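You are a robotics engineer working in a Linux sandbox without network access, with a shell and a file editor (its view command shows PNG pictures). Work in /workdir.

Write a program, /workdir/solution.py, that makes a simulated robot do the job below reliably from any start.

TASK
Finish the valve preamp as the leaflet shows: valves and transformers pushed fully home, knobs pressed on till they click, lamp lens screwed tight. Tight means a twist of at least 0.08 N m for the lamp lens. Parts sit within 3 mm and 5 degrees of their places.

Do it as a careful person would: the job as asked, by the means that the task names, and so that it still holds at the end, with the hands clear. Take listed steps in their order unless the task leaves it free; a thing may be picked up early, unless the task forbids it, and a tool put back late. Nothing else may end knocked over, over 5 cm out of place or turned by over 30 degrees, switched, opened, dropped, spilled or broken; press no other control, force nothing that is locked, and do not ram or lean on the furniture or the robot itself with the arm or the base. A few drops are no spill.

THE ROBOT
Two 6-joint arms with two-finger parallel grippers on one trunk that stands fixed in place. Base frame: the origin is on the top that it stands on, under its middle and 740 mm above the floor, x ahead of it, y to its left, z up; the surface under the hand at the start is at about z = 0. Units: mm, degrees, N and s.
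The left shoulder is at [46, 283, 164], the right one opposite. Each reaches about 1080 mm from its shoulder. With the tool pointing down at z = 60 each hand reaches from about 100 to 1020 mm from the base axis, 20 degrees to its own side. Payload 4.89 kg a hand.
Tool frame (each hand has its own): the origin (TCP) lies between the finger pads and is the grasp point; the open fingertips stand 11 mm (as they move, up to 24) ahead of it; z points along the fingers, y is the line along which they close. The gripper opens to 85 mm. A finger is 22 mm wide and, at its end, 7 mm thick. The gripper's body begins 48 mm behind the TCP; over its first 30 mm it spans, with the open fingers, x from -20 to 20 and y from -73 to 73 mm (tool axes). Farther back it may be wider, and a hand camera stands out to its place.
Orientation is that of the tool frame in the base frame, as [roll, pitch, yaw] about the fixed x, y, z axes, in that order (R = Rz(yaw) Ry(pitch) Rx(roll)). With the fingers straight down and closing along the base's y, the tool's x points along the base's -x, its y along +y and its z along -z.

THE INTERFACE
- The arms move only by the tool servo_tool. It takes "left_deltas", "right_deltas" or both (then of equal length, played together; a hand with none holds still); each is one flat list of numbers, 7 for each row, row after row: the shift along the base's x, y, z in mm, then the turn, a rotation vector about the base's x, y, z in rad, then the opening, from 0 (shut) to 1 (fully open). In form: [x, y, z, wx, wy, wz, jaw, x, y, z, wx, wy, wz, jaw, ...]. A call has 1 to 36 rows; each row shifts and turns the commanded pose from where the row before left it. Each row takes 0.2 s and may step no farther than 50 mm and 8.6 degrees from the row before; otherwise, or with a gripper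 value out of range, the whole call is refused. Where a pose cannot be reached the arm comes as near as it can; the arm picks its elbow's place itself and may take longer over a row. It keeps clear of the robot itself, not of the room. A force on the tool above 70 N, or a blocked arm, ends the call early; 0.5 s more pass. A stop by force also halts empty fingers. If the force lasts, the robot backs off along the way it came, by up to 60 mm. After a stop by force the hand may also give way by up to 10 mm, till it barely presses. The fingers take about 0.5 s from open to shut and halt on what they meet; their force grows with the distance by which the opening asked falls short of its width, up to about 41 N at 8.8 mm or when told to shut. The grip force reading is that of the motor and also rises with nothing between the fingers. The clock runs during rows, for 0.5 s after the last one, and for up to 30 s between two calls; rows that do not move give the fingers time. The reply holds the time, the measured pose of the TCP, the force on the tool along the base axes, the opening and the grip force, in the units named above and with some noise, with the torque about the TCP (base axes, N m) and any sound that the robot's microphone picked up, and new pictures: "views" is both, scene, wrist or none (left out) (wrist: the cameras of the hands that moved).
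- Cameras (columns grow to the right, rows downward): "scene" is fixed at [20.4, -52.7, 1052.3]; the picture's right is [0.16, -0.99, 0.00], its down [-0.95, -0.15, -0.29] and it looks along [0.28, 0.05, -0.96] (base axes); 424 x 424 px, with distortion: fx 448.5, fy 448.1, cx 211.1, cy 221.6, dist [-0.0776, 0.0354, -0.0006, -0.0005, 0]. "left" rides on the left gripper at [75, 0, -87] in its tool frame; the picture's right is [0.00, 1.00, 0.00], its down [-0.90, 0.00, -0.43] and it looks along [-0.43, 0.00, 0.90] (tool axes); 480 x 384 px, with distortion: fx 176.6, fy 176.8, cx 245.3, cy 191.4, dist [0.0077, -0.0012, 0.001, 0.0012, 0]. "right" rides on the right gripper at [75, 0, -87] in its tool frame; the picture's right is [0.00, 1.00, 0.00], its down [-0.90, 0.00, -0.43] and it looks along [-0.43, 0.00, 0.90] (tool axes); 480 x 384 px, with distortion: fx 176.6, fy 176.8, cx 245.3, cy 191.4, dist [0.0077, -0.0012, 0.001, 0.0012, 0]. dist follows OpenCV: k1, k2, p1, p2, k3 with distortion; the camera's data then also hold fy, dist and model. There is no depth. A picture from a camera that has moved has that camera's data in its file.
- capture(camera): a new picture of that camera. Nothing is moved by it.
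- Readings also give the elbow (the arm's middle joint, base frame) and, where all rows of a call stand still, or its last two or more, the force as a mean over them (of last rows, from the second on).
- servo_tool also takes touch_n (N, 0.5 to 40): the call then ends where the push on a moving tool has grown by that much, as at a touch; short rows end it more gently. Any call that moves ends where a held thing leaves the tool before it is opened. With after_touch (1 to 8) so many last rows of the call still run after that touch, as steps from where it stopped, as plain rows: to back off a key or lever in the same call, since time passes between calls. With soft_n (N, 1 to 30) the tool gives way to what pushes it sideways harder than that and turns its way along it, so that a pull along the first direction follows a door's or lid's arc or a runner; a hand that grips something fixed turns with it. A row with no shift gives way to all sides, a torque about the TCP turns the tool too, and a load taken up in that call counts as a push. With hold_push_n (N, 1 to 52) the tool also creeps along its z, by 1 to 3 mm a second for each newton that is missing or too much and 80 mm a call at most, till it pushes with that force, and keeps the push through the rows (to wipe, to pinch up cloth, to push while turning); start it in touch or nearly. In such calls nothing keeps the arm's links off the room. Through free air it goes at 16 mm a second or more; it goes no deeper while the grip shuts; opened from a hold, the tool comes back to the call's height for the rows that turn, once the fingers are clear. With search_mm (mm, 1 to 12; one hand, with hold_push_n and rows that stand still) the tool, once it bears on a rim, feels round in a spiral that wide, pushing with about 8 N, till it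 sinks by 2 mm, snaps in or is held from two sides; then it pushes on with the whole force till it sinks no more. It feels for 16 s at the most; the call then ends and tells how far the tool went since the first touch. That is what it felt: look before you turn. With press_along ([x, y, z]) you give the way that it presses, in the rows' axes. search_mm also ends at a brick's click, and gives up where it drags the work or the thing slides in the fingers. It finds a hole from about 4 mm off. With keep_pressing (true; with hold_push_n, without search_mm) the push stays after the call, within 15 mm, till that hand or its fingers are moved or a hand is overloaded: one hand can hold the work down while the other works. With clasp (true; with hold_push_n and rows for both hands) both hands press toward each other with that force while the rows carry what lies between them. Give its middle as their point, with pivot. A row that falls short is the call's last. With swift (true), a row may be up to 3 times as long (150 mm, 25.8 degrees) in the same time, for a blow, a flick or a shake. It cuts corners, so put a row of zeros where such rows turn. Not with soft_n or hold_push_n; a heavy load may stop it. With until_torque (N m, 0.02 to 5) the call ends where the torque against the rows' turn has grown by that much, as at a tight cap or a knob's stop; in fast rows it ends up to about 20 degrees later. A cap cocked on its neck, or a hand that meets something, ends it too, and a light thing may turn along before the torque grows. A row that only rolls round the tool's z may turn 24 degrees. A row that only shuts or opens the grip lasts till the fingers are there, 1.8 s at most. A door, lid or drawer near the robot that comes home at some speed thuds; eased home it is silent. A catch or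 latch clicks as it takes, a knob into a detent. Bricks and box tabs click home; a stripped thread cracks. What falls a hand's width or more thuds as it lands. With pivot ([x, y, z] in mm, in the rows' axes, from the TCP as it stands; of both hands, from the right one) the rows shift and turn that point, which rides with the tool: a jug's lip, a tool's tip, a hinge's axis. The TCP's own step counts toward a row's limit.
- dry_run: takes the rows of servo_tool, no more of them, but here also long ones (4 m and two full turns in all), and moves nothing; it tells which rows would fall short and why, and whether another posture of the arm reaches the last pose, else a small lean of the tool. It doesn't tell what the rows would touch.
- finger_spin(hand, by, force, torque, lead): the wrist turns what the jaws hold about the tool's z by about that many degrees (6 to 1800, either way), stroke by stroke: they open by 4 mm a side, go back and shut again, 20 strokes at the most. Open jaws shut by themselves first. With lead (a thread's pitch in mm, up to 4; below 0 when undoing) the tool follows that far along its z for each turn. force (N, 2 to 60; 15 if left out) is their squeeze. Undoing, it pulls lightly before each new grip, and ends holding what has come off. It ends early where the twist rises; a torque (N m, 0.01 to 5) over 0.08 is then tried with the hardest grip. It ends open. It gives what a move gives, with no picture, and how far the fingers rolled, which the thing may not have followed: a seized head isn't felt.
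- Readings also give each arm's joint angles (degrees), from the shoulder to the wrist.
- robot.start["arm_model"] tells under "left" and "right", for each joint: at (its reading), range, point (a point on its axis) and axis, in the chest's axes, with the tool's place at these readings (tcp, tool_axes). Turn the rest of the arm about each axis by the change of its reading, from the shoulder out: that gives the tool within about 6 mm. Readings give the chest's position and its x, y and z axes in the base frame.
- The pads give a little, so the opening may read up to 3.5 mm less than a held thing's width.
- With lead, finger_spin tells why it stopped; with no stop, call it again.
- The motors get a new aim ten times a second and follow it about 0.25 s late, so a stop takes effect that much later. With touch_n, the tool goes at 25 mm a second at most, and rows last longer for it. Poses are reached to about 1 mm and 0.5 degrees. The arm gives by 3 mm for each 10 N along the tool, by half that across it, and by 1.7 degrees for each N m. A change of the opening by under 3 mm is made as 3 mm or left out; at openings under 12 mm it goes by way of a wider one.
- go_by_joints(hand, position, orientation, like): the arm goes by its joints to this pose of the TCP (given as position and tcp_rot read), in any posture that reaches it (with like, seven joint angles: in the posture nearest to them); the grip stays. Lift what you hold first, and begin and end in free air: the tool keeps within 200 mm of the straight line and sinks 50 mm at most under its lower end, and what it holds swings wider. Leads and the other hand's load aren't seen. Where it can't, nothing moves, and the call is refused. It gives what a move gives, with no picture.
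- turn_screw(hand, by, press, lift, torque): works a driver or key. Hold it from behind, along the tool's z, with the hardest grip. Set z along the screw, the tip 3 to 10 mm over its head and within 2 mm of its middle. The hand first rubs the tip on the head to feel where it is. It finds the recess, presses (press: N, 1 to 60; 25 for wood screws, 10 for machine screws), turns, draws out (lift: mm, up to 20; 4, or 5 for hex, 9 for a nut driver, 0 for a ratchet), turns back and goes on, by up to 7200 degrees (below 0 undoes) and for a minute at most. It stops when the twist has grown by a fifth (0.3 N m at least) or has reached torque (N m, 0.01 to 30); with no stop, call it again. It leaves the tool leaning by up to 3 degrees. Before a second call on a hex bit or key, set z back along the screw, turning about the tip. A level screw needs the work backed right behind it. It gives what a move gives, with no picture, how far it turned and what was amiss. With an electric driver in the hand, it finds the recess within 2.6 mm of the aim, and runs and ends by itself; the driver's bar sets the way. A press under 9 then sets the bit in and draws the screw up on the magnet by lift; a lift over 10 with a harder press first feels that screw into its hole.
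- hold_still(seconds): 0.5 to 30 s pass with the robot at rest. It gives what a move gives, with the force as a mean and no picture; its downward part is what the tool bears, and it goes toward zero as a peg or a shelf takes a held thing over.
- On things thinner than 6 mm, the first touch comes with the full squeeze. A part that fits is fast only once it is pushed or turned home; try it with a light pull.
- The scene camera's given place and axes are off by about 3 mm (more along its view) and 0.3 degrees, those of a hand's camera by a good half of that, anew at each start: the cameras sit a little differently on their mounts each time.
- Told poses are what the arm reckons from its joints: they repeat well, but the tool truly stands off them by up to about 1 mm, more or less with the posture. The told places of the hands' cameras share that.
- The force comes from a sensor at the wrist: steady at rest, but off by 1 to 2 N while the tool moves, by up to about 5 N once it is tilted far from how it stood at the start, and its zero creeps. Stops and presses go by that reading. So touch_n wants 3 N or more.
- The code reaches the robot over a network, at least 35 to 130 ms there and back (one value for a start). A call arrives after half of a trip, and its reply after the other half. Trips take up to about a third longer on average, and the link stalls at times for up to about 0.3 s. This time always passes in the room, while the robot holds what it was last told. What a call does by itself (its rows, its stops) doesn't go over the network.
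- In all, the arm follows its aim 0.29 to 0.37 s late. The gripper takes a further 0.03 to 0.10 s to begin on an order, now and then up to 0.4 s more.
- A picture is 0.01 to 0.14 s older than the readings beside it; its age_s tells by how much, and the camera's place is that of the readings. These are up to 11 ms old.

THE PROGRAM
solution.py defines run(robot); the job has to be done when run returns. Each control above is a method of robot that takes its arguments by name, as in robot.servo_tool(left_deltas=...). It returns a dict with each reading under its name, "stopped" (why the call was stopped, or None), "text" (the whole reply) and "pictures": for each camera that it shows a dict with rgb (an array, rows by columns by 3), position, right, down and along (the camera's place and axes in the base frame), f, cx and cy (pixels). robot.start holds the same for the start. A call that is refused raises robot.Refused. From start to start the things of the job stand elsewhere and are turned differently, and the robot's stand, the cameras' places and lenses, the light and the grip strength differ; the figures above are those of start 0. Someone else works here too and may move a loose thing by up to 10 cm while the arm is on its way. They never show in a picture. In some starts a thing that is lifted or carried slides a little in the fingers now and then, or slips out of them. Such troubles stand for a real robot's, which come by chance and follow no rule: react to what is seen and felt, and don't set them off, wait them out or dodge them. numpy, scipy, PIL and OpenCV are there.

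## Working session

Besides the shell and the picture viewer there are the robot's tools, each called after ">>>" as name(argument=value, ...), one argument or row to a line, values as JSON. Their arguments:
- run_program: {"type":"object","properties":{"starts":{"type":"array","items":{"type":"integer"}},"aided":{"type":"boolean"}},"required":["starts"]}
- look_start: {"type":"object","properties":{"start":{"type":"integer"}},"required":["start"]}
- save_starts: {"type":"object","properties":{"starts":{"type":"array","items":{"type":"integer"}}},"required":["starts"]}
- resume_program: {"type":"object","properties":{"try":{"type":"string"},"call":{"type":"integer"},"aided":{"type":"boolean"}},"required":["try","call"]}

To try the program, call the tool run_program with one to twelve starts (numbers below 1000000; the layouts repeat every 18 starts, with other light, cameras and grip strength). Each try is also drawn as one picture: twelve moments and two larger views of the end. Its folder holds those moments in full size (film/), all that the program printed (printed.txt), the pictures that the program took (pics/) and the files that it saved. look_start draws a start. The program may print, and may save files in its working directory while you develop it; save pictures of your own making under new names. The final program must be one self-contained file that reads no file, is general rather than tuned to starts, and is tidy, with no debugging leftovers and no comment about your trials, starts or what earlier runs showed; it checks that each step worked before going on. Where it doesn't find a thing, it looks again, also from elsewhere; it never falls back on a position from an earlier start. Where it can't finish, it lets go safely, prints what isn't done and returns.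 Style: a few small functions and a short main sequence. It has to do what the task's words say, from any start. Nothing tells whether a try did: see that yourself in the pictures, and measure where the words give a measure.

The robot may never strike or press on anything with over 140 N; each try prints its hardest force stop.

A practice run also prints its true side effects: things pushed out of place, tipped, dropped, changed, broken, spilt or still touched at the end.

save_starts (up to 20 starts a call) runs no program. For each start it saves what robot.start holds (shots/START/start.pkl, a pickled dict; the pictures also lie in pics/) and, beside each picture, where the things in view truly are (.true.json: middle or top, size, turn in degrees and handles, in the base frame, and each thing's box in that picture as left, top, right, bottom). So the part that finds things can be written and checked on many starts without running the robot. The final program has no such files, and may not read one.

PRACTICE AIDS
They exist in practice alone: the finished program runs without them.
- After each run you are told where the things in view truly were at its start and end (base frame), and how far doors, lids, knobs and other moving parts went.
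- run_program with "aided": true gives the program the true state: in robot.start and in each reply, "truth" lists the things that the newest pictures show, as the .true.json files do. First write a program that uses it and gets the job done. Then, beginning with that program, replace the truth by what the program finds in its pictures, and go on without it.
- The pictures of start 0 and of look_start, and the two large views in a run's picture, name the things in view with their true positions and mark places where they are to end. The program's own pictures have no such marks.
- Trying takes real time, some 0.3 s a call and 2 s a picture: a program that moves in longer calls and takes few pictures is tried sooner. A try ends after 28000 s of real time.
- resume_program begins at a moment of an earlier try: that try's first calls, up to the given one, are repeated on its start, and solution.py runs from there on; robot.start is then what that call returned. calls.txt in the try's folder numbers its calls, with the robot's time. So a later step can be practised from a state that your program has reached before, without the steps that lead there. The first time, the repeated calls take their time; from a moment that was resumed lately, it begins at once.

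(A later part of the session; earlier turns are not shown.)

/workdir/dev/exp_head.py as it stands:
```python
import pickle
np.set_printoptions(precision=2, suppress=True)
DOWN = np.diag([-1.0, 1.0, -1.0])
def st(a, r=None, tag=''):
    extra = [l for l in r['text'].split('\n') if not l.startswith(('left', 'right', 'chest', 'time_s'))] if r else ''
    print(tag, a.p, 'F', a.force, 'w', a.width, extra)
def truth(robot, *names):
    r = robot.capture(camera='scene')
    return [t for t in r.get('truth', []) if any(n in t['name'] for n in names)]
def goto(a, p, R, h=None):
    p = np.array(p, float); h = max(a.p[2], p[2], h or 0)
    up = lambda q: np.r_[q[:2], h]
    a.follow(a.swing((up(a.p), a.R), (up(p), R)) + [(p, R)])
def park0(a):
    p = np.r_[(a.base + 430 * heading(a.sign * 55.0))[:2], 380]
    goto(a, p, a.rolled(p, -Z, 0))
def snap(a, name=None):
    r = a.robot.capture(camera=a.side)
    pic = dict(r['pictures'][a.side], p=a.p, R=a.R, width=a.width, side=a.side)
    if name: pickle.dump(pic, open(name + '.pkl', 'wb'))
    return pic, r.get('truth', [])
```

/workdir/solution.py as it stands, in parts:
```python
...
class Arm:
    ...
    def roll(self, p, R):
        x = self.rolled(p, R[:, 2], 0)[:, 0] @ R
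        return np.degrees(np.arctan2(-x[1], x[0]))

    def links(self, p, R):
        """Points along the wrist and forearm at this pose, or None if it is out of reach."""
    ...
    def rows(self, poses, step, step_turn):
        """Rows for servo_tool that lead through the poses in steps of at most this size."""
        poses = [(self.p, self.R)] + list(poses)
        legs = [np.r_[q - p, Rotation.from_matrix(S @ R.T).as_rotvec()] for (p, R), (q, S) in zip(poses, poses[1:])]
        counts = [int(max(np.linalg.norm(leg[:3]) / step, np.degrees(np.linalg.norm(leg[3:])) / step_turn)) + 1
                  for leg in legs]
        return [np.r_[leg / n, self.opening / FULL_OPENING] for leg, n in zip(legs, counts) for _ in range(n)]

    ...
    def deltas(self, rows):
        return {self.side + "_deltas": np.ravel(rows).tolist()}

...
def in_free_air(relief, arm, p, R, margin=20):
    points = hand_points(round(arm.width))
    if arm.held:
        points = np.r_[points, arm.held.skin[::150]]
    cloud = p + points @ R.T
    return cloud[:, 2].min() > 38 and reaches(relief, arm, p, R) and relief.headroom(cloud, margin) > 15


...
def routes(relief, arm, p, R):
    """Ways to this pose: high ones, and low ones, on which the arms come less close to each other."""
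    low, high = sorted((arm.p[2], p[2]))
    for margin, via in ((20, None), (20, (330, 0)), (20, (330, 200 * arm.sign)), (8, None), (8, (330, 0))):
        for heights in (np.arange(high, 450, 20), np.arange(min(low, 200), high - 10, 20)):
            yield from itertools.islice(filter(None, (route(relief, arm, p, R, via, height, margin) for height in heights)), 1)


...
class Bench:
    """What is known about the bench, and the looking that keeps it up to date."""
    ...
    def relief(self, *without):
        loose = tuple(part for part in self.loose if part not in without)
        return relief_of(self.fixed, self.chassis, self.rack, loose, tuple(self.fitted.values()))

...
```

>>> run_program(
  starts=[108,109,110,111,112,113,114,115,116,117],
  aided=false,
)

```text
start 108: the program ran to its end; ended at 2368 s after 1016 calls; force stops 0; side effects: none; picture: runs/042_start108/film.png
truly, at the start (base frame, mm): tall glass valve middle [465.0, -95.0, 62.0], turned -90.0 degrees; short glass valve middle [283.0, -70.0, 19.0], turned 169.0 degrees; short glass valve middle [196.0, -70.0, 16.0], turned -170.0 degrees; transformer module middle [486.0, 76.0, 17.0], turned -110.0 degrees; metal valve middle [287.0, 5.0, 19.0], turned 118.0 degrees; metal valve middle [314.0, -207.0, 16.0], turned -160.0 degrees; transformer module middle [572.0, -221.0, 17.0], turned -176.0 degrees; control knob middle [125.0, -1.0, 10.0], turned 14.0 degrees; control knob middle [224.0, 62.0, 10.0], turned 69.0 degrees; control knob middle [57.0, -69.0, 10.0], turned 136.0 degrees; lamp lens middle [175.0, 74.0, 10.0], turned -156.0 degrees; leaflet middle [634.0, 90.0, 133.0], turned -90.0 degrees; tweeter middle [470.0, -275.0, 12.0], turned -90.0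 degrees; preamp chassis middle [350.0, 205.0, 52.0], turned -90.0 degrees; woofer middle [380.0, -275.0, 19.0], turned -90.0 degrees; valve rack middle [370.0, -95.0, 10.0], turned -90.0 degrees
truly, at the end (base frame, mm): tall glass valve middle [405.0, 235.0, 94.0], turned 90.0 degrees; short glass valve middle [405.0, 101.0, 80.0], turned -45.0 degrees; short glass valve middle [405.0, 168.0, 80.0], turned 46.0 degrees; transformer module middle [342.0, 309.0, 67.0], turned 89.0 degrees; metal valve middle [342.0, 240.0, 71.0], turned 90.0 degrees; metal valve middle [342.0, 170.0, 71.0], turned 135.0 degrees; transformer module middle [342.0, 101.0, 72.0], turned 135.0 degrees; control knob middle [290.0, 309.0, 65.0], turned -121.0 degrees; control knob middle [290.0, 240.0, 65.0], turned 82.0 degrees; control knob middle [290.0, 170.0, 65.0], turned 61.0 degrees; lamp lens middle [290.0, 101.0, 65.0], turned -21.0 degrees; leaflet middle [634.0, -500.0, 133.0], turned -90.0 degrees; speaker cabinet middle [341.0, -500.0, 50.0], turned -90.0 degrees; felt block middle [470.0, -365.0, 13.0], turned -90.0 degrees; crossover board middle [380.0, -365.0, 14.0], turned -90.0 degrees; baffle board middle [390.0, -670.0, 27.0], turned -90.0 degrees
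Setback: the blue transformer seems to have moved

start 109: the program ran to its end; ended at 2838 s after 1340 calls; force stops 0; side effects: none; picture: runs/042_start109/film.png
truly, at the start (base frame, mm): tall glass valve middle [465.0, 5.0, 62.0], turned -90.0 degrees; short glass valve middle [184.0, 205.0, 16.0], turned -74.0 degrees; short glass valve middle [318.0, 117.0, 16.0], turned 160.0 degrees; transformer module middle [437.0, -139.0, 18.0], turned -108.0 degrees; metal valve middle [80.0, 158.0, 15.0], turned 109.0 degrees; metal valve middle [574.0, -106.0, 16.0], turned -4.0 degrees; transformer module middle [158.0, -166.0, 17.0], turned 167.0 degrees; control knob middle [484.0, 211.0, 10.0], turned -138.0 degrees; control knob middle [272.0, 28.0, 14.0], turned -90.0 degrees; control knob middle [180.0, -83.0, 10.0], turned 117.0 degrees; lamp lens middle [299.0, -97.0, 13.0], turned -96.0 degrees; leaflet middle [628.0, 183.0, 133.0], turned -92.0 degrees; tweeter middle [470.0, -175.0, 12.0], turned -90.0 degrees; preamp chassis middle [350.0, 305.0, 52.0], turned -90.0 degrees; woofer middle [380.0, -175.0, 19.0], turned -90.0 degrees; felt block middle [470.0, -265.0, 13.0], turned -90.0 degrees
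truly, at the end (base frame, mm): tall glass valve middle [405.0, 335.0, 94.0], turned 91.0 degrees; short glass valve middle [405.0, 268.0, 80.0], turned -179.0 degrees; short glass valve middle [405.0, 201.0, 80.0], turned -135.0 degrees; transformer module middle [342.0, 409.0, 67.0], turned -180.0 degrees; metal valve middle [342.0, 340.0, 71.0], turned -90.0 degrees; metal valve middle [342.0, 270.0, 71.0], turned -180.0 degrees; transformer module middle [342.0, 201.0, 72.0], turned 90.0 degrees; control knob middle [290.0, 270.0, 65.0], turned -4.0 degrees; control knob middle [290.0, 340.0, 65.0], turned -45.0 degrees; control knob middle [290.0, 409.0, 65.0], turned -138.0 degrees; lamp lens middle [290.0, 201.0, 65.0], turned 81.0 degrees; leaflet middle [634.0, -400.0, 133.0], turned -90.0 degrees; baffle board middle [390.0, -570.0, 27.0], turned -90.0 degrees; speaker cabinet middle [341.0, -400.0, 50.0], turned -90.0 degrees; baffle rest middle [369.0, -570.0, 11.0], turned -90.0 degrees; felt block middle [470.0, -265.0, 13.0], turned -90.0 degrees
Setback: there is no way to get at a short glass valve
Setback: the short glass valve slipped out of the left hand
Setback: the metal valve slipped out of the right hand

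start 110: the program ran to its end; ended at 3242 s after 1540 calls; force stops 0; side effects: none; picture: runs/042_start110/film.png
truly, at the start (base frame, mm): tall glass valve middle [415.0, -45.0, 62.0], turned -90.0 degrees; short glass valve middle [110.0, -191.0, 16.0], turned 76.0 degrees; short glass valve middle [308.0, 76.0, 16.0], turned 72.0 degrees; metal valve middle [535.0, -162.0, 16.0], turned 14.0 degrees; metal valve middle [166.0, -192.0, 16.0], turned 41.0 degrees; transformer module middle [327.0, -165.0, 17.0], turned -98.0 degrees; control knob middle [430.0, 143.0, 10.0], turned -112.0 degrees; control knob middle [434.0, 65.0, 10.0], turned 132.0 degrees; leaflet middle [570.0, 170.0, 133.0], turned -90.0 degrees; leaflet middle [584.0, -450.0, 133.0], turned -90.0 degrees; tweeter middle [420.0, -225.0, 12.0], turned -90.0 degrees; felt block middle [420.0, -315.0, 13.0], turned -90.0 degrees; woofer middle [330.0, -225.0, 19.0], turned -90.0 degrees; preamp chassis middle [300.0, 255.0, 52.0], turned -90.0 degrees; crossover board middle [330.0, -315.0, 14.0], turned -90.0 degrees
truly, at the end (base frame, mm): tall glass valve middle [355.0, 285.0, 94.0], turned 90.0 degrees; short glass valve middle [355.0, 218.0, 80.0], turned -135.0 degrees; short glass valve middle [355.0, 151.0, 80.0], turned 89.0 degrees; transformer module middle [292.0, 359.0, 67.0], turned 135.0 degrees; metal valve middle [292.0, 220.0, 71.0], turned -135.0 degrees; metal valve middle [292.0, 290.0, 71.0], turned -180.0 degrees; transformer module middle [292.0, 151.0, 72.0], turned -135.0 degrees; control knob middle [240.0, 290.0, 65.0], turned 98.0 degrees; control knob middle [240.0, 220.0, 65.0], turned 54.0 degrees; control knob middle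 [240.0, 359.0, 65.0], turned 41.0 degrees; lamp lens middle [240.0, 151.0, 65.0], turned -26.0 degrees; leaflet middle [584.0, -450.0, 133.0], turned -90.0 degrees; speaker cabinet middle [291.0, -450.0, 50.0], turned -90.0 degrees; baffle board middle [340.0, -620.0, 27.0], turned -90.0 degrees; felt block middle [420.0, -315.0, 13.0], turned -90.0 degrees; baffle rest middle [319.0, -620.0, 11.0], turned -90.0 degrees
Setback: there is no way to get at a knob
Setback: there is no way to get at a knob
Setback: there is no way to get at a knob
Setback: there is no way to get at a knob
Setback: there is no way to get at a knob

start 111: the program ran to its end; ended at 2554 s after 1119 calls; force stops 0; side effects: none; picture: runs/042_start111/film.png
truly, at the start (base frame, mm): tall glass valve middle [328.0, -41.0, 40.0], turned -39.0 degrees; short glass valve middle [284.0, -163.0, 19.0], turned -170.0 degrees; short glass valve middle [431.0, 27.0, 16.0], turned 74.0 degrees; transformer module middle [491.0, 40.0, 17.0], turned 106.0 degrees; metal valve middle [280.0, -23.0, 20.0], turned -171.0 degrees; metal valve middle [127.0, -78.0, 16.0], turned -95.0 degrees; transformer module middle [465.0, -155.0, 40.0], turned -90.0 degrees; control knob middle [160.0, -175.0, 10.0], turned 157.0 degrees; control knob middle [149.0, -232.0, 10.0], turned 76.0 degrees; control knob middle [616.0, -166.0, 10.0], turned -90.0 degrees; lamp lens middle [530.0, -223.0, 10.0], turned -127.0 degrees; leaflet middle [628.0, 91.0, 133.0], turned -90.0 degrees; leaflet middle [634.0, -500.0, 133.0], turned -90.0 degrees; felt block middle [470.0, -365.0, 13.0], turned -90.0 degrees; tweeter middle [470.0, -275.0, 12.0], turned -90.0 degrees; crossover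 board middle [380.0, -365.0, 14.0], turned -90.0 degrees
truly, at the end (base frame, mm): tall glass valve middle [405.0, 235.0, 94.0], turned -45.0 degrees; short glass valve middle [405.0, 168.0, 80.0], turned -180.0 degrees; short glass valve middle [405.0, 101.0, 80.0], turned 135.0 degrees; transformer module middle [342.0, 309.0, 67.0], turned 90.0 degrees; metal valve middle [342.0, 170.0, 71.0], turned -180.0 degrees; metal valve middle [342.0, 240.0, 71.0], turned 90.0 degrees; transformer module middle [342.0, 101.0, 72.0], turned 45.0 degrees; control knob middle [290.0, 309.0, 65.0], turned -97.0 degrees; control knob middle [290.0, 170.0, 65.0], turned -30.0 degrees; control knob middle [290.0, 240.0, 65.0], turned 31.0 degrees; lamp lens middle [290.0, 101.0, 65.0], turned 26.0 degrees; leaflet middle [634.0, -500.0, 133.0], turned -90.0 degrees; speaker cabinet middle [341.0, -500.0, 50.0], turned -90.0 degrees; felt block middle [470.0, -365.0, 13.0], turned -90.0 degrees; crossover board middle [380.0, -365.0, 14.0], turned -90.0 degrees; baffle board middle [390.0, -670.0, 27.0], turned -90.0 degrees

start 112: the program ran to its end; ended at 2387 s after 1024 calls; force stops 0; side effects: none; picture: runs/042_start112/film.png
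truly, at the start (base frame, mm): tall glass valve middle [491.0, 29.0, 20.0], turned 85.0 degrees; short glass valve middle [264.0, -43.0, 19.0], turned 78.0 degrees; short glass valve middle [124.0, -16.0, 15.0], turned 90.0 degrees; transformer module middle [514.0, -110.0, 17.0], turned 91.0 degrees; metal valve middle [314.0, 29.0, 15.0], turned 107.0 degrees; metal valve middle [569.0, -213.0, 15.0], turned 0.0 degrees; transformer module middle [160.0, -183.0, 17.0], turned 143.0 degrees; control knob middle [251.0, 9.0, 13.0], turned 39.0 degrees; control knob middle [203.0, -61.0, 10.0], turned 88.0 degrees; control knob middle [136.0, 152.0, 10.0], turned 180.0 degrees; lamp lens middle [299.0, -228.0, 10.0], turned -90.0 degrees; leaflet middle [634.0, 90.0, 133.0], turned -90.0 degrees; tweeter middle [470.0, -275.0, 12.0], turned -90.0 degrees; woofer middle [380.0, -275.0, 19.0], turned -90.0 degrees; felt block middle [470.0, -365.0, 13.0], turned -90.0 degrees; valve rack middle [370.0, -95.0, 10.0], turned -90.0 degrees
truly, at the end (base frame, mm): tall glass valve middle [405.0, 235.0, 94.0], turned -180.0 degrees; short glass valve middle [405.0, 168.0, 80.0], turned -180.0 degrees; short glass valve middle [405.0, 101.0, 80.0], turned 135.0 degrees; transformer module middle [342.0, 309.0, 67.0], turned -135.0 degrees; metal valve middle [342.0, 170.0, 71.0], turned 179.0 degrees; metal valve middle [342.0, 240.0, 71.0], turned 90.0 degrees; transformer module middle [342.0, 101.0, 72.0], turned 45.0 degrees; control knob middle [290.0, 170.0, 65.0], turned -63.0 degrees; control knob middle [290.0, 309.0, 65.0], turned 168.0 degrees; control knob middle [290.0, 240.0, 65.0], turned -76.0 degrees; lamp lens middle [290.0, 101.0, 65.0], turned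 49.0 degrees; leaflet middle [634.0, -500.0, 133.0], turned -90.0 degrees; speaker cabinet middle [341.0, -500.0, 50.0], turned -90.0 degrees; felt block middle [470.0, -365.0, 13.0], turned -90.0 degrees; crossover board middle [380.0, -365.0, 14.0], turned -90.0 degrees; baffle board middle [390.0, -670.0, 27.0], turned -90.0 degrees

start 113: the program ran to its end; ended at 2147 s after 951 calls; force stops 0; side effects: none; picture: runs/042_start113/film.png
truly, at the start (base frame, mm): tall glass valve middle [415.0, -45.0, 62.0], turned -90.0 degrees; short glass valve middle [215.0, -176.0, 16.0], turned -44.0 degrees; short glass valve middle [73.0, -78.0, 16.0], turned 164.0 degrees; transformer module middle [80.0, 90.0, 17.0], turned -153.0 degrees; metal valve middle [311.0, -169.0, 16.0], turned -84.0 degrees; metal valve middle [125.0, -179.0, 16.0], turned 55.0 degrees; transformer module middle [382.0, -166.0, 17.0], turned -174.0 degrees; control knob middle [64.0, 168.0, 10.0], turned -75.0 degrees; control knob middle [495.0, -127.0, 10.0], turned -120.0 degrees; control knob middle [225.0, 15.0, 14.0], turned -173.0 degrees; lamp lens middle [114.0, -2.0, 10.0], turned 39.0 degrees; leaflet middle [583.0, 140.0, 133.0], turned -90.0 degrees; leaflet middle [584.0, -450.0, 133.0], turned -90.0 degrees; felt block middle [420.0, -315.0, 13.0], turned -90.0 degrees; preamp chassis middle [300.0, 255.0, 52.0], turned -90.0 degrees; tweeter middle [420.0, -225.0, 12.0], turned -90.0 degrees
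truly, at the end (base frame, mm): tall glass valve middle [355.0, 285.0, 94.0], turned 91.0 degrees; short glass valve middle [355.0, 151.0, 80.0], turned -89.0 degrees; short glass valve middle [355.0, 218.0, 80.0], turned -180.0 degrees; transformer module middle [292.0, 359.0, 67.0], turned 90.0 degrees; metal valve middle [292.0, 220.0, 71.0], turned -45.0 degrees; metal valve middle [292.0, 290.0, 71.0], turned -90.0 degrees; transformer module middle [292.0, 151.0, 72.0], turned -180.0 degrees; control knob middle [240.0, 290.0, 65.0], turned 76.0 degrees; control knob middle [240.0, 220.0, 65.0], turned -14.0 degrees; control knob middle [240.0, 359.0, 65.0], turned 22.0 degrees; lamp lens middle [240.0, 151.0, 65.0], turned -96.0 degrees; leaflet middle [584.0, -450.0, 133.0], turned -90.0 degrees; speaker cabinet middle [291.0, -450.0, 50.0], turned -90.0 degrees; baffle board middle [340.0, -620.0, 27.0], turned -90.0 degrees; felt block middle [420.0, -315.0, 13.0], turned -90.0 degrees; baffle rest middle [319.0, -620.0, 11.0], turned -90.0 degrees
Setback: the right arm was stopped: stopped in row 3 (right hand): the held thing left the tool; the commanded pose is now the measured one

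start 114: the program ran to its end; ended at 2415 s after 1118 calls; force stops 0; side effects: none; picture: runs/042_start114/film.png
truly, at the start (base frame, mm): tall glass valve middle [415.0, -145.0, 62.0], turned -90.0 degrees; short glass valve middle [343.0, -26.0, 16.0], turned 83.0 degrees; short glass valve middle [353.0, -85.0, 48.0], turned -90.0 degrees; transformer module middle [519.0, -228.0, 17.0], turned -96.0 degrees; control knob middle [202.0, -235.0, 14.0], turned 34.0 degrees; control knob middle [426.0, 33.0, 10.0], turned 158.0 degrees; control knob middle [105.0, -6.0, 10.0], turned 39.0 degrees; lamp lens middle [268.0, -274.0, 10.0], turned 4.0 degrees; leaflet middle [581.0, 39.0, 133.0], turned -89.0 degrees; leaflet middle [584.0, -550.0, 133.0], turned -90.0 degrees; felt block middle [420.0, -415.0, 13.0], turned -90.0 degrees; tweeter middle [420.0, -325.0, 12.0], turned -90.0 degrees; woofer middle [330.0, -325.0, 19.0], turned -90.0 degrees; crossover board middle [330.0, -415.0, 14.0], turned -90.0 degrees; valve rack middle [320.0, -145.0, 10.0], turned -90.0 degrees; speaker cabinet middle [291.0, -550.0, 50.0], turned -90.0 degrees
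truly, at the end (base frame, mm): tall glass valve middle [355.0, 185.0, 94.0], turned 90.0 degrees; short glass valve middle [355.0, 51.0, 80.0], turned 135.0 degrees; short glass valve middle [355.0, 118.0, 80.0], turned 90.0 degrees; transformer module middle [292.0, 259.0, 67.0], turned -90.0 degrees; metal valve middle [292.0, 120.0, 71.0], turned 135.0 degrees; metal valve middle [292.0, 190.0, 71.0], turned -90.0 degrees; transformer module middle [292.0, 51.0, 72.0], turned 135.0 degrees; control knob middle [240.0, 120.0, 65.0], turned -100.0 degrees; control knob middle [240.0, 259.0, 65.0], turned -6.0 degrees; control knob middle [240.0, 190.0, 65.0], turned -126.0 degrees; lamp lens middle [240.0, 51.0, 65.0], turned 134.0 degrees; leaflet middle [584.0, -550.0, 133.0], turned -90.0 degrees; felt block middle [420.0, -415.0, 13.0], turned -90.0 degrees; crossover board middle [330.0, -415.0, 14.0], turned -90.0 degrees; tweeter middle [420.0, -325.0, 12.0], turned -90.0 degrees; speaker cabinet middle [291.0, -550.0, 50.0], turned -90.0 degrees
Setback: the metal valve seems to have moved
Setback: the knob slipped out of the right hand

start 115: the program ran to its end; ended at 2747 s after 1270 calls; force stops 0; side effects: none; picture: runs/042_start115/film.png
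truly, at the start (base frame, mm): tall glass valve middle [465.0, -95.0, 62.0], turned -90.0 degrees; short glass valve middle [461.0, 53.0, 15.0], turned -22.0 degrees; short glass valve middle [520.0, 27.0, 15.0], turned 8.0 degrees; transformer module middle [327.0, 24.0, 17.0], turned -1.0 degrees; metal valve middle [465.0, -35.0, 39.0], turned -90.0 degrees; metal valve middle [403.0, -155.0, 39.0], turned -90.0 degrees; transformer module middle [162.0, -100.0, 17.0], turned 57.0 degrees; control knob middle [269.0, -69.0, 14.0], turned -170.0 degrees; control knob middle [204.0, -186.0, 10.0], turned 64.0 degrees; control knob middle [541.0, -166.0, 10.0], turned 95.0 degrees; lamp lens middle [483.0, 129.0, 10.0], turned 3.0 degrees; leaflet middle [634.0, 90.0, 133.0], turned -90.0 degrees; tweeter middle [470.0, -275.0, 12.0], turned -90.0 degrees; preamp chassis middle [350.0, 205.0, 52.0], turned -90.0 degrees; woofer middle [380.0, -275.0, 19.0], turned -90.0 degrees; valve rack middle [370.0, -95.0, 10.0], turned -90.0 degrees
truly, at the end (base frame, mm): tall glass valve middle [405.0, 235.0, 94.0], turned 91.0 degrees; short glass valve middle [405.0, 168.0, 80.0], turned -89.0 degrees; short glass valve middle [405.0, 101.0, 80.0], turned -180.0 degrees; transformer module middle [342.0, 309.0, 67.0], turned -91.0 degrees; metal valve middle [342.0, 170.0, 71.0], turned 45.0 degrees; metal valve middle [342.0, 240.0, 71.0], turned 0.0 degrees; transformer module middle [342.0, 101.0, 72.0], turned -45.0 degrees; control knob middle [290.0, 309.0, 65.0], turned -64.0 degrees; control knob middle [290.0, 170.0, 65.0], turned 169.0 degrees; control knob middle [290.0, 240.0, 65.0], turned -158.0 degrees; lamp lens middle [290.0, 101.0, 65.0], turned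 -102.0 degrees; leaflet middle [634.0, -500.0, 133.0], turned -90.0 degrees; speaker cabinet middle [341.0, -500.0, 50.0], turned -90.0 degrees; felt block middle [470.0, -365.0, 13.0], turned -90.0 degrees; crossover board middle [380.0, -365.0, 14.0], turned -90.0 degrees; baffle board middle [390.0, -670.0, 27.0], turned -90.0 degrees
Setback: the short glass valve slipped out of the left hand
Setback: the short glass valve seems to have moved
Setback: the short glass valve did not come into the right hand

start 116: the program ran to its end; ended at 2539 s after 1286 calls; force stops 0; side effects: none; picture: runs/042_start116/film.png
truly, at the start (base frame, mm): tall glass valve middle [630.0, -187.0, 20.0], turned 176.0 degrees; short glass valve middle [464.0, 24.0, 15.0], turned 179.0 degrees; short glass valve middle [128.0, -201.0, 16.0], turned -107.0 degrees; transformer module middle [358.0, 27.0, 17.0], turned 66.0 degrees; metal valve middle [128.0, 91.0, 16.0], turned 23.0 degrees; metal valve middle [285.0, -223.0, 15.0], turned 14.0 degrees; transformer module middle [257.0, -67.0, 21.0], turned 89.0 degrees; control knob middle [126.0, -7.0, 10.0], turned -176.0 degrees; control knob middle [178.0, -73.0, 10.0], turned -161.0 degrees; control knob middle [269.0, -174.0, 14.0], turned -105.0 degrees; lamp lens middle [522.0, -215.0, 10.0], turned -92.0 degrees; leaflet middle [631.0, 111.0, 133.0], turned -90.0 degrees; leaflet middle [634.0, -500.0, 133.0], turned -90.0 degrees; preamp chassis middle [350.0, 205.0, 52.0], turned -90.0 degrees; felt block middle [470.0, -365.0, 13.0], turned -90.0 degrees; tweeter middle [470.0, -275.0, 12.0], turned -90.0 degrees
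truly, at the end (base frame, mm): tall glass valve middle [405.0, 235.0, 94.0], turned 180.0 degrees; short glass valve middle [405.0, 168.0, 80.0], turned 134.0 degrees; short glass valve middle [405.0, 101.0, 80.0], turned -90.0 degrees; metal valve middle [342.0, 240.0, 71.0], turned 90.0 degrees; metal valve middle [342.0, 170.0, 71.0], turned -180.0 degrees; transformer module middle [257.0, -67.0, 21.0], turned 89.0 degrees; control knob middle [126.0, -7.0, 10.0], turned -176.0 degrees; control knob middle [178.0, -73.0, 10.0], turned -161.0 degrees; control knob middle [269.0, -174.0, 14.0], turned -105.0 degrees; lamp lens middle [522.0, -215.0, 10.0], turned -92.0 degrees; leaflet middle [634.0, -500.0, 133.0], turned -90.0 degrees; speaker cabinet middle [341.0, -500.0, 50.0], turned -90.0 degrees; felt block middle [470.0, -365.0, 13.0], turned -90.0 degrees; crossover board middle [380.0, -365.0, 14.0], turned -90.0 degrees; baffle board middle [390.0, -670.0, 27.0], turned -90.0 degrees; thumb nut middle [285.0, -390.0, 7.0], turned 90.0 degrees
Setback: the right arm was stopped: stopped in row 3 (right hand): the held thing left the tool; the commanded pose is now the measured one
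Setback: the red transformer slipped out of the left hand
Setback: the left arm was stopped: stopped in row 29 (left hand): the held thing left the tool; the commanded pose is now the measured one
Setback: there is no way to get at a red transformer
Setback: the red transformer is not where it was
Setback: the red transformer is not where it was
Setback: the red transformer is not where it was
Setback: the red transformer is not where it was
Setback: the red transformer is not where it was
Setback: the red transformer is not where it was
Not done: red transformer (MIC IN), blue transformer (LINE OUT), knob (first shaft), knob (second shaft), knob (third shaft), lamp lens (POWER)

start 117: the program ran to its end; ended at 562 s after 285 calls; force stops 0; side effects: none; picture: runs/042_start117/film.png
truly, at the start (base frame, mm): tall glass valve middle [465.0, 5.0, 62.0], turned -90.0 degrees; short glass valve middle [343.0, -124.0, 15.0], turned -111.0 degrees; short glass valve middle [141.0, -42.0, 15.0], turned -176.0 degrees; transformer module middle [96.0, 72.0, 17.0], turned -175.0 degrees; metal valve middle [497.0, 141.0, 16.0], turned 20.0 degrees; metal valve middle [534.0, -65.0, 15.0], turned -106.0 degrees; transformer module middle [524.0, -115.0, 17.0], turned 178.0 degrees; control knob middle [270.0, -19.0, 14.0], turned 122.0 degrees; control knob middle [210.0, -59.0, 10.0], turned 162.0 degrees; control knob middle [232.0, -168.0, 10.0], turned 153.0 degrees; lamp lens middle [439.0, -113.0, 10.0], turned -21.0 degrees; leaflet middle [634.0, 190.0, 133.0], turned -90.0 degrees; leaflet middle [634.0, -400.0, 133.0], turned -90.0 degrees; felt block middle [470.0, -265.0, 13.0], turned -90.0 degrees; tweeter middle [470.0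, -175.0, 12.0], turned -90.0 degrees; woofer middle [380.0, -175.0, 19.0], turned -90.0 degrees
truly, at the end (base frame, mm): tall glass valve middle [405.0, 335.0, 94.0], turned 91.0 degrees; short glass valve middle [405.0, 268.0, 80.0], turned -180.0 degrees; short glass valve middle [141.0, -42.0, 15.0], turned -176.0 degrees; transformer module middle [96.0, 72.0, 17.0], turned -175.0 degrees; metal valve middle [497.0, 141.0, 16.0], turned 20.0 degrees; metal valve middle [534.0, -65.0, 15.0], turned -106.0 degrees; transformer module middle [524.0, -115.0, 17.0], turned 178.0 degrees; control knob middle [270.0, -19.0, 14.0], turned 122.0 degrees; control knob middle [210.0, -59.0, 10.0], turned 162.0 degrees; control knob middle [232.0, -168.0, 10.0], turned 153.0 degrees; lamp lens middle [439.0, -113.0, 10.0], turned -21.0 degrees; leaflet middle [634.0, -400.0, 133.0], turned -90.0 degrees; baffle board middle [390.0, -570.0, 27.0], turned -90.0 degrees; speaker cabinet middle [341.0, -400.0, 50.0], turned -90.0 degrees; baffle rest middle [369.0, -570.0, 11.0], turned -90.0 degrees; felt block middle [470.0, -265.0, 13.0], turned -90.0 degrees
Setback: the left arm fell short
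Setback: the left arm has no way to its rest
Setback: the left arm has no way to its rest
Setback: the left arm has no way to its rest
Setback: the left arm has no way to its rest
Setback: the left arm has no way to its rest
Setback: the left arm has no way to its rest
Setback: the left arm has no way to its rest
Setback: the left arm has no way to its rest
Setback: the left arm has no way to its rest
Not done: short glass valve (OUTPUT), metal valve (GAIN A), metal valve (GAIN B), red transformer (MIC IN), blue transformer (LINE OUT), knob (first shaft), knob (second shaft), knob (third shaft), lamp lens (POWER)
```

```bash
cd /workdir; ls -la --time-style=full-iso runs/042_start*/calls.txt; ls runs/042_start117 runs/042_start117/film; tail -70 runs/042_start117/calls.txt | cut -c1-200; ls runs/042_start117/pics | tail -8
```

```text
-rw-r--r-- 1 agent agent 22752 1970-01-01 00:00:00.000000000 +0000 runs/042_start108/calls.txt
-rw-r--r-- 1 agent agent 30218 1970-01-01 00:00:00.000000000 +0000 runs/042_start109/calls.txt
-rw-r--r-- 1 agent agent 34841 1970-01-01 00:00:00.000000000 +0000 runs/042_start110/calls.txt
-rw-r--r-- 1 agent agent 25217 1970-01-01 00:00:00.000000000 +0000 runs/042_start111/calls.txt
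-rw-r--r-- 1 agent agent 22984 1970-01-01 00:00:00.000000000 +0000 runs/042_start112/calls.txt
-rw-r--r-- 1 agent agent 21204 1970-01-01 00:00:00.000000000 +0000 runs/042_start113/calls.txt
-rw-r--r-- 1 agent agent 25051 1970-01-01 00:00:00.000000000 +0000 runs/042_start114/calls.txt
-rw-r--r-- 1 agent agent 28694 1970-01-01 00:00:00.000000000 +0000 runs/042_start115/calls.txt
-rw-r--r-- 1 agent agent 28564 1970-01-01 00:00:00.000000000 +0000 runs/042_start116/calls.txt
-rw-r--r-- 1 agent agent  5962 1970-01-01 00:00:00.000000000 +0000 runs/042_start117/calls.txt
runs/042_start117:
calls.txt
film
film.png
pics
printed.txt
solution.py

runs/042_start117/film:
00_0s.png
01_27s.png
02_51s.png
03_69s.png
04_93s.png
05_123s.png
06_169s.png
07_241s.png
08_312s.png
09_380s.png
10_473s.png
11_562s.png
216 444.9 s servo_tool
217 446.0 s servo_tool
218 447.0 s servo_tool
219 448.1 s servo_tool
220 450.0 s servo_tool
221 450.0 s dry_run
222 457.9 s servo_tool
223 465.2 s servo_tool
224 465.4 s dry_run
225 472.9 s servo_tool
226 472.9 s capture
227 473.4 s dry_run
228 477.1 s servo_tool
229 478.5 s servo_tool
230 479.7 s servo_tool
231 481.0 s servo_tool
232 484.8 s servo_tool
233 488.3 s servo_tool
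234 490.0 s servo_tool
235 491.6 s servo_tool
236 493.1 s servo_tool
237 494.2 s servo_tool
238 496.1 s servo_tool
239 497.4 s servo_tool
240 498.4 s servo_tool
241 499.7 s servo_tool
242 501.0 s servo_tool
243 502.2 s servo_tool
244 504.9 s servo_tool
245 508.0 s servo_tool
246 509.4 s servo_tool
247 509.6 s dry_run
248 517.0 s servo_tool
249 517.2 s dry_run
250 517.4 s dry_run
251 518.0 s dry_run
252 519.1 s servo_tool
253 520.1 s servo_tool
254 520.2 s dry_run
255 520.3 s dry_run
256 528.2 s servo_tool
257 536.1 s servo_tool
258 537.1 s servo_tool
259 537.2 s capture
260 537.2 s dry_run
261 540.3 s servo_tool
262 540.4 s capture
263 540.4 s dry_run
264 547.3 s servo_tool
265 547.4 s capture
266 549.0 s dry_run
267 549.1 s dry_run
268 549.1 s dry_run
269 549.2 s dry_run
270 549.3 s dry_run
271 549.4 s dry_run
272 549.5 s dry_run
273 550.5 s servo_tool
274 558.4 s servo_tool
275 560.9 s servo_tool
276 561.0 s dry_run
277 561.0 s dry_run
278 561.1 s dry_run
279 561.1 s dry_run
280 561.2 s dry_run
281 561.3 s dry_run
282 561.4 s dry_run
283 561.4 s dry_run
284 561.5 s dry_run
285 561.5 s dry_run
264_right.json
264_right.png
299_left.json
299_left.png
302_left.json
302_left.png
305_left.json
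305_left.png
```

View /workdir/runs/042_start117/film.png

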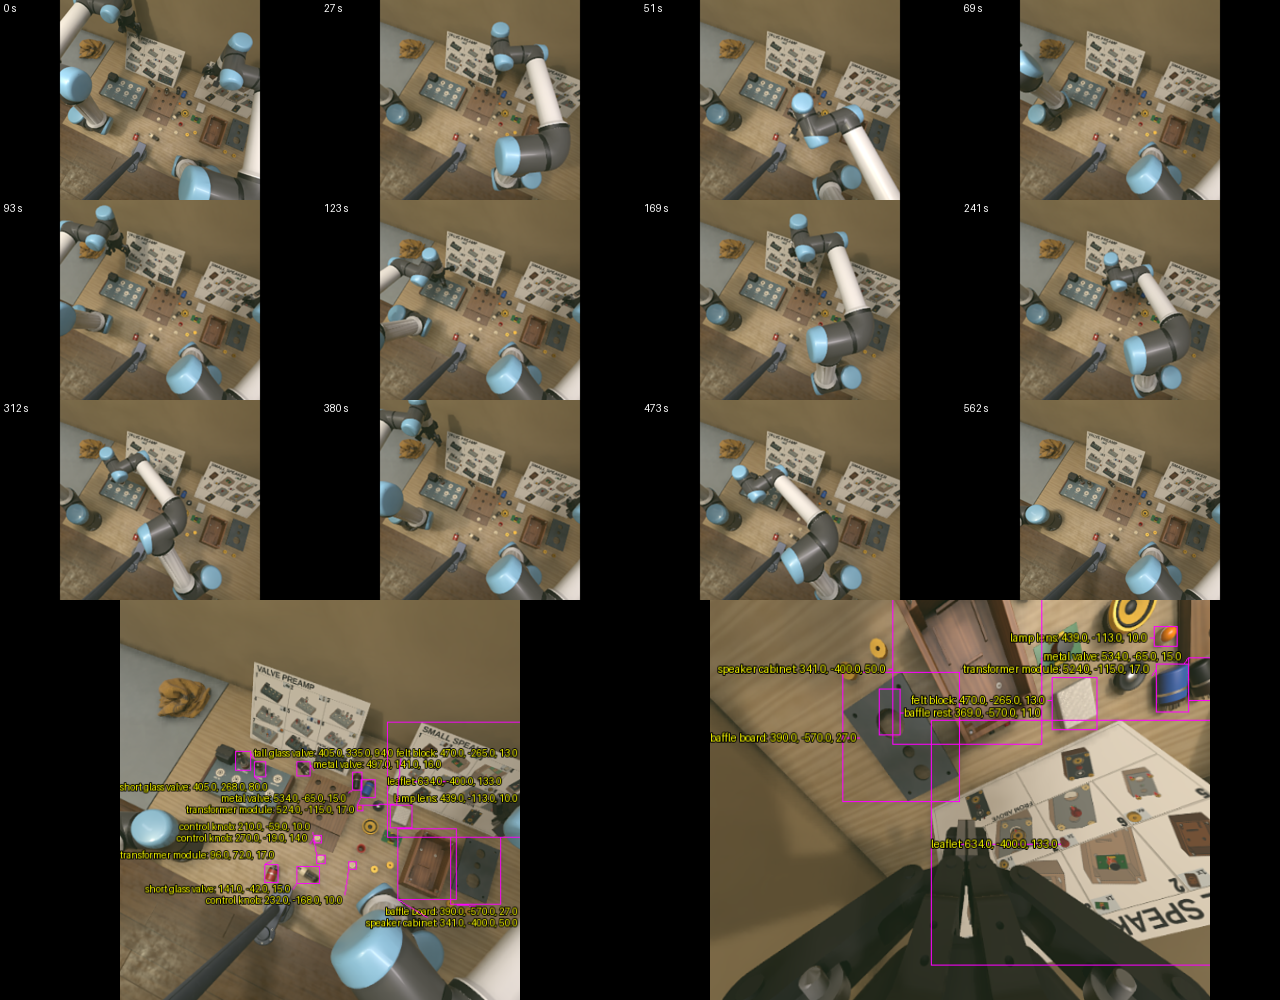

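View /workdir/runs/042_start116/film.png

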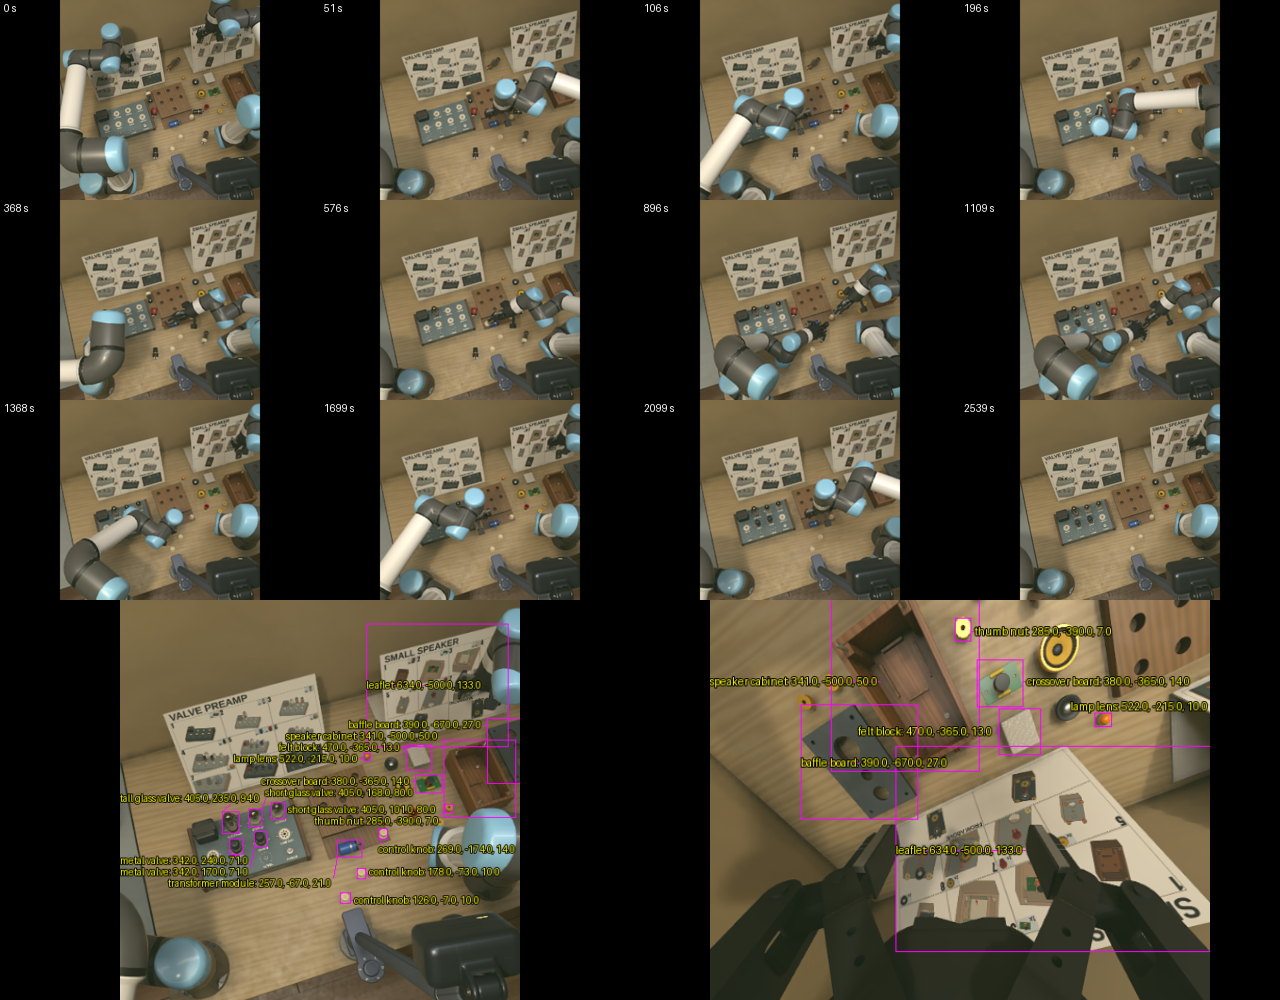

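```bash
cd /workdir; cp solution.py dev/sol_042.py; cat > dev/e117.py <<'E'
def run(robot):
    b=Bench(robot); a=b.arms[1]; s=robot.start
    print(s['left_position'],s['left_tcp_rot'],s['left_joint angles'],s['left_elbow'],'roll',a.roll(a.p,a.R),'rest',a.rest[0], 'trailing', s['text'][-400:])
    print(s['arm_model']['left']['range'] if 'arm_model' in s else '')
    for d in (X,Y,-X,-Y,Z,-Z):
        print(d,robot.dry_run(**a.deltas(a.rows([(a.p+40*d,a.R)],1000,90)))['text'][:400])
    for poses in routes(b.relief(),a,*a.rest):
        print(len(poses),poses[0][0],robot.dry_run(**a.deltas(a.rows(poses[::-1][::len(poses)//18+1][::-1],1000,90)))['text'][:500])
    print(a.links(a.p,a.R) is None, in_free_air(b.relief(),a,a.p,a.R))
E
KEEP=1 ./build.sh dev/e117.py; cat build.sh; ls runs/042_start116/pics | grep png | tr '\n' ' '
```

```text
#!/bin/sh
# usage: build.sh [experiment.py]  (with an experiment, the main module is left out unless KEEP=1)
if [ -n "$1" ]; then
  if [ -n "$KEEP" ]; then cat src/*.py dev/exp_head.py "$1" > solution.py; else cat $(ls src/*.py | grep -v main) dev/exp_head.py "$1" > solution.py; fi
else cat src/*.py > solution.py; fi
cat src/*.py > dev/lib.py
000_left.png 000_right.png 000_scene.png 009_right.png 012_right.png 016_right.png 020_right.png 023_right.png 027_right.png 030_right.png 034_right.png 037_right.png 041_right.png 044_right.png 048_right.png 056_left.png 059_left.png 063_left.png 067_left.png 070_left.png 074_left.png 077_left.png 081_left.png 084_left.png 088_left.png 091_left.png 095_left.png 099_left.png 1001_right.png 1004_right.png 1007_right.png 1010_right.png 1013_right.png 1016_right.png 1019_right.png 1022_right.png 1028_left.png 102_left.png 1031_left.png 1034_left.png 1037_left.png 1040_left.png 1043_left.png 1047_left.png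 1050_left.png 1053_left.png 1056_left.png 1059_left.png 1062_left.png 106_left.png 1071_right.png 1074_right.png 1077_right.png 1080_right.png 1083_right.png 1086_right.png 1089_right.png 1092_right.png 1095_right.png 1098_right.png 109_left.png 1101_right.png 1104_right.png 1108_right.png 1111_right.png 1114_right.png 1120_left.png 1123_left.png 1126_left.png 1129_left.png 1132_left.png 1135_left.png 1138_left.png 113_left.png 1141_left.png 1144_left.png 1147_left.png 1150_left.png 1153_left.png 1162_right.png 1165_right.png 1169_right.png 116_left.png 1172_right.png 1175_right.png 1178_right.png 1181_right.png 1184_right.png 1187_right.png 1190_right.png 1193_right.png 1196_right.png 1199_right.png 1202_right.png 1205_right.png 1211_left.png 1214_left.png 1217_left.png 1220_left.png 1223_left.png 1226_left.png 1229_left.png 1232_left.png 1235_left.png 1238_left.png 1241_left.png 1244_left.png 1254_right.png 1257_right.png 125_right.png 1260_right.png 1263_right.png 1266_right.png 1269_right.png 1272_right.png 1275_right.png 1278_right.png 1281_right.png 1284_right.png 1287_right.png 128_right.png 1290_right.png 1293_right.png 1296_right.png 1302_left.png 1305_left.png 1308_left.png 1311_left.png 1314_left.png 1317_left.png 1320_left.png 1323_left.png 1326_left.png 1329_left.png 132_right.png 1333_left.png 1336_left.png 1345_right.png 1348_right.png 1351_right.png 135_right.png 139_right.png 142_right.png 154_left.png 158_left.png 162_left.png 179_left.png 207_right.png 250_left.png 253_left.png 257_left.png 271_left.png 297_right.png 333_right.png 336_right.png 339_right.png 354_right.png 381_left.png 415_left.png 418_left.png 421_left.png 435_left.png 463_right.png 499_left.png 503_left.png 506_left.png 522_left.png 550_right.png 581_right.png 584_right.png 587_right.png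 598_right.png 610_right.png 613_right.png 616_right.png 628_right.png 643_left.png 646_left.png 649_left.png 663_left.png 676_right.png 679_right.png 682_right.png 685_right.png 688_right.png 691_right.png 694_right.png 697_right.png 700_right.png 703_right.png 707_right.png 710_right.png 721_right.png 724_right.png 727_right.png 730_right.png 733_right.png 736_right.png 739_right.png 742_right.png 745_right.png 748_right.png 751_right.png 754_right.png 763_left.png 766_left.png 769_left.png 772_left.png 775_left.png 778_left.png 781_left.png 784_left.png 787_left.png 790_left.png 793_left.png 796_left.png 806_right.png 809_right.png 812_right.png 815_right.png 818_right.png 821_right.png 824_right.png 827_right.png 830_right.png 833_right.png 836_right.png 839_right.png 845_left.png 848_left.png 851_left.png 854_left.png 857_left.png 860_left.png 863_left.png 866_left.png 869_left.png 873_left.png 876_left.png 879_left.png 888_right.png 891_right.png 894_right.png 897_right.png 900_right.png 903_right.png 906_right.png 909_right.png 912_right.png 915_right.png 919_right.png 922_right.png 925_right.png 928_right.png 931_right.png 937_left.png 940_left.png 943_left.png 946_left.png 949_left.png 952_left.png 955_left.png 958_left.png 961_left.png 964_left.png 967_left.png 970_left.png 980_right.png 983_right.png 986_right.png 989_right.png 992_right.png 995_right.png 998_right.png 
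```

>>> resume_program(
  try="042_start117",
  call=275,
)

```text
start 117: the program ran to its end; ended at 561 s after 6 calls; force stops 0; side effects: none; picture: runs/043_start117/film.png
truly, at the start (base frame, mm): tall glass valve middle [465.0, 5.0, 62.0], turned -90.0 degrees; short glass valve middle [343.0, -124.0, 15.0], turned -111.0 degrees; short glass valve middle [141.0, -42.0, 15.0], turned -176.0 degrees; transformer module middle [96.0, 72.0, 17.0], turned -175.0 degrees; metal valve middle [497.0, 141.0, 16.0], turned 20.0 degrees; metal valve middle [534.0, -65.0, 15.0], turned -106.0 degrees; transformer module middle [524.0, -115.0, 17.0], turned 178.0 degrees; control knob middle [270.0, -19.0, 14.0], turned 122.0 degrees; control knob middle [210.0, -59.0, 10.0], turned 162.0 degrees; control knob middle [232.0, -168.0, 10.0], turned 153.0 degrees; lamp lens middle [439.0, -113.0, 10.0], turned -21.0 degrees; leaflet middle [634.0, 190.0, 133.0], turned -90.0 degrees; leaflet middle [634.0, -400.0, 133.0], turned -90.0 degrees; felt block middle [470.0, -265.0, 13.0], turned -90.0 degrees; tweeter middle [470.0, -175.0, 12.0], turned -90.0 degrees; woofer middle [380.0, -175.0, 19.0], turned -90.0 degrees
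truly, at the end (base frame, mm): tall glass valve middle [405.0, 335.0, 94.0], turned 91.0 degrees; short glass valve middle [405.0, 268.0, 80.0], turned -180.0 degrees; short glass valve middle [141.0, -42.0, 15.0], turned -176.0 degrees; transformer module middle [96.0, 72.0, 17.0], turned -175.0 degrees; metal valve middle [497.0, 141.0, 16.0], turned 20.0 degrees; metal valve middle [534.0, -65.0, 15.0], turned -106.0 degrees; transformer module middle [524.0, -115.0, 17.0], turned 178.0 degrees; control knob middle [270.0, -19.0, 14.0], turned 122.0 degrees; control knob middle [210.0, -59.0, 10.0], turned 162.0 degrees; control knob middle [232.0, -168.0, 10.0], turned 153.0 degrees; lamp lens middle [439.0, -113.0, 10.0], turned -21.0 degrees; leaflet middle [634.0, -400.0, 133.0], turned -90.0 degrees; baffle board middle [390.0, -570.0, 27.0], turned -90.0 degrees; speaker cabinet middle [341.0, -400.0, 50.0], turned -90.0 degrees; baffle rest middle [369.0, -570.0, 11.0], turned -90.0 degrees; felt block middle [470.0, -265.0, 13.0], turned -90.0 degrees
[-691.4, 264.3, 148.7] [179.8, -0.1, -162.6] [158.2, 40.4, 0.0, 64.0, 104.5, 89.8, 175.5] [-198.2, 324.0, 488.0] roll -175.57289500192852 rest [-307.6   728.54  300.  ] trailing 179.9, 0.3, 152.4]
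right_contact_force: [-0.6, 0.7, -0.1]
right_moment: [-0.1, -0.09, -0.01]
right_width: 0.0
right_grasp_force: 27.8
right_joint angles: [-27.6, -15.7, 0.0, 110.3, 94.9, 89.9, -0.1]
right_elbow: [-38.9, -360.0, 573.0]
left joints allow a turn about the tool's z of: [350.0, 0.0]
chest position: [0.1, 0.0, 164.0]
chest axes: [[1.0, 0.0001, 0.0], [-0.0001, 1.0, 0.0], [0.0, 0.0, 1.0]]
[[-170.0, 170.0], [-95.0, 112.0], [0.0, 0.0], [2.0, 164.0], [-66.0, 273.0], [-170.0, 170.0], [-175.0, 175.0]]
[1. 0. 0.] every row is in reach
[0. 1. 0.] left hand would fall short: row 1 (row 1: joint 6 at its end (1 is at the shoulder); short by 22.0 mm and 1.0 degrees; no clear posture reaches the last pose from here; it does with the tool turned by [7.0, 13.0, 0.0] degrees about the base axes)
[-1. -0. -0.] every row is in reach
[-0. -1. -0.] every row is in reach
[0. 0. 1.] every row is in reach
[-0. -0. -1.] every row is in reach
True False
```

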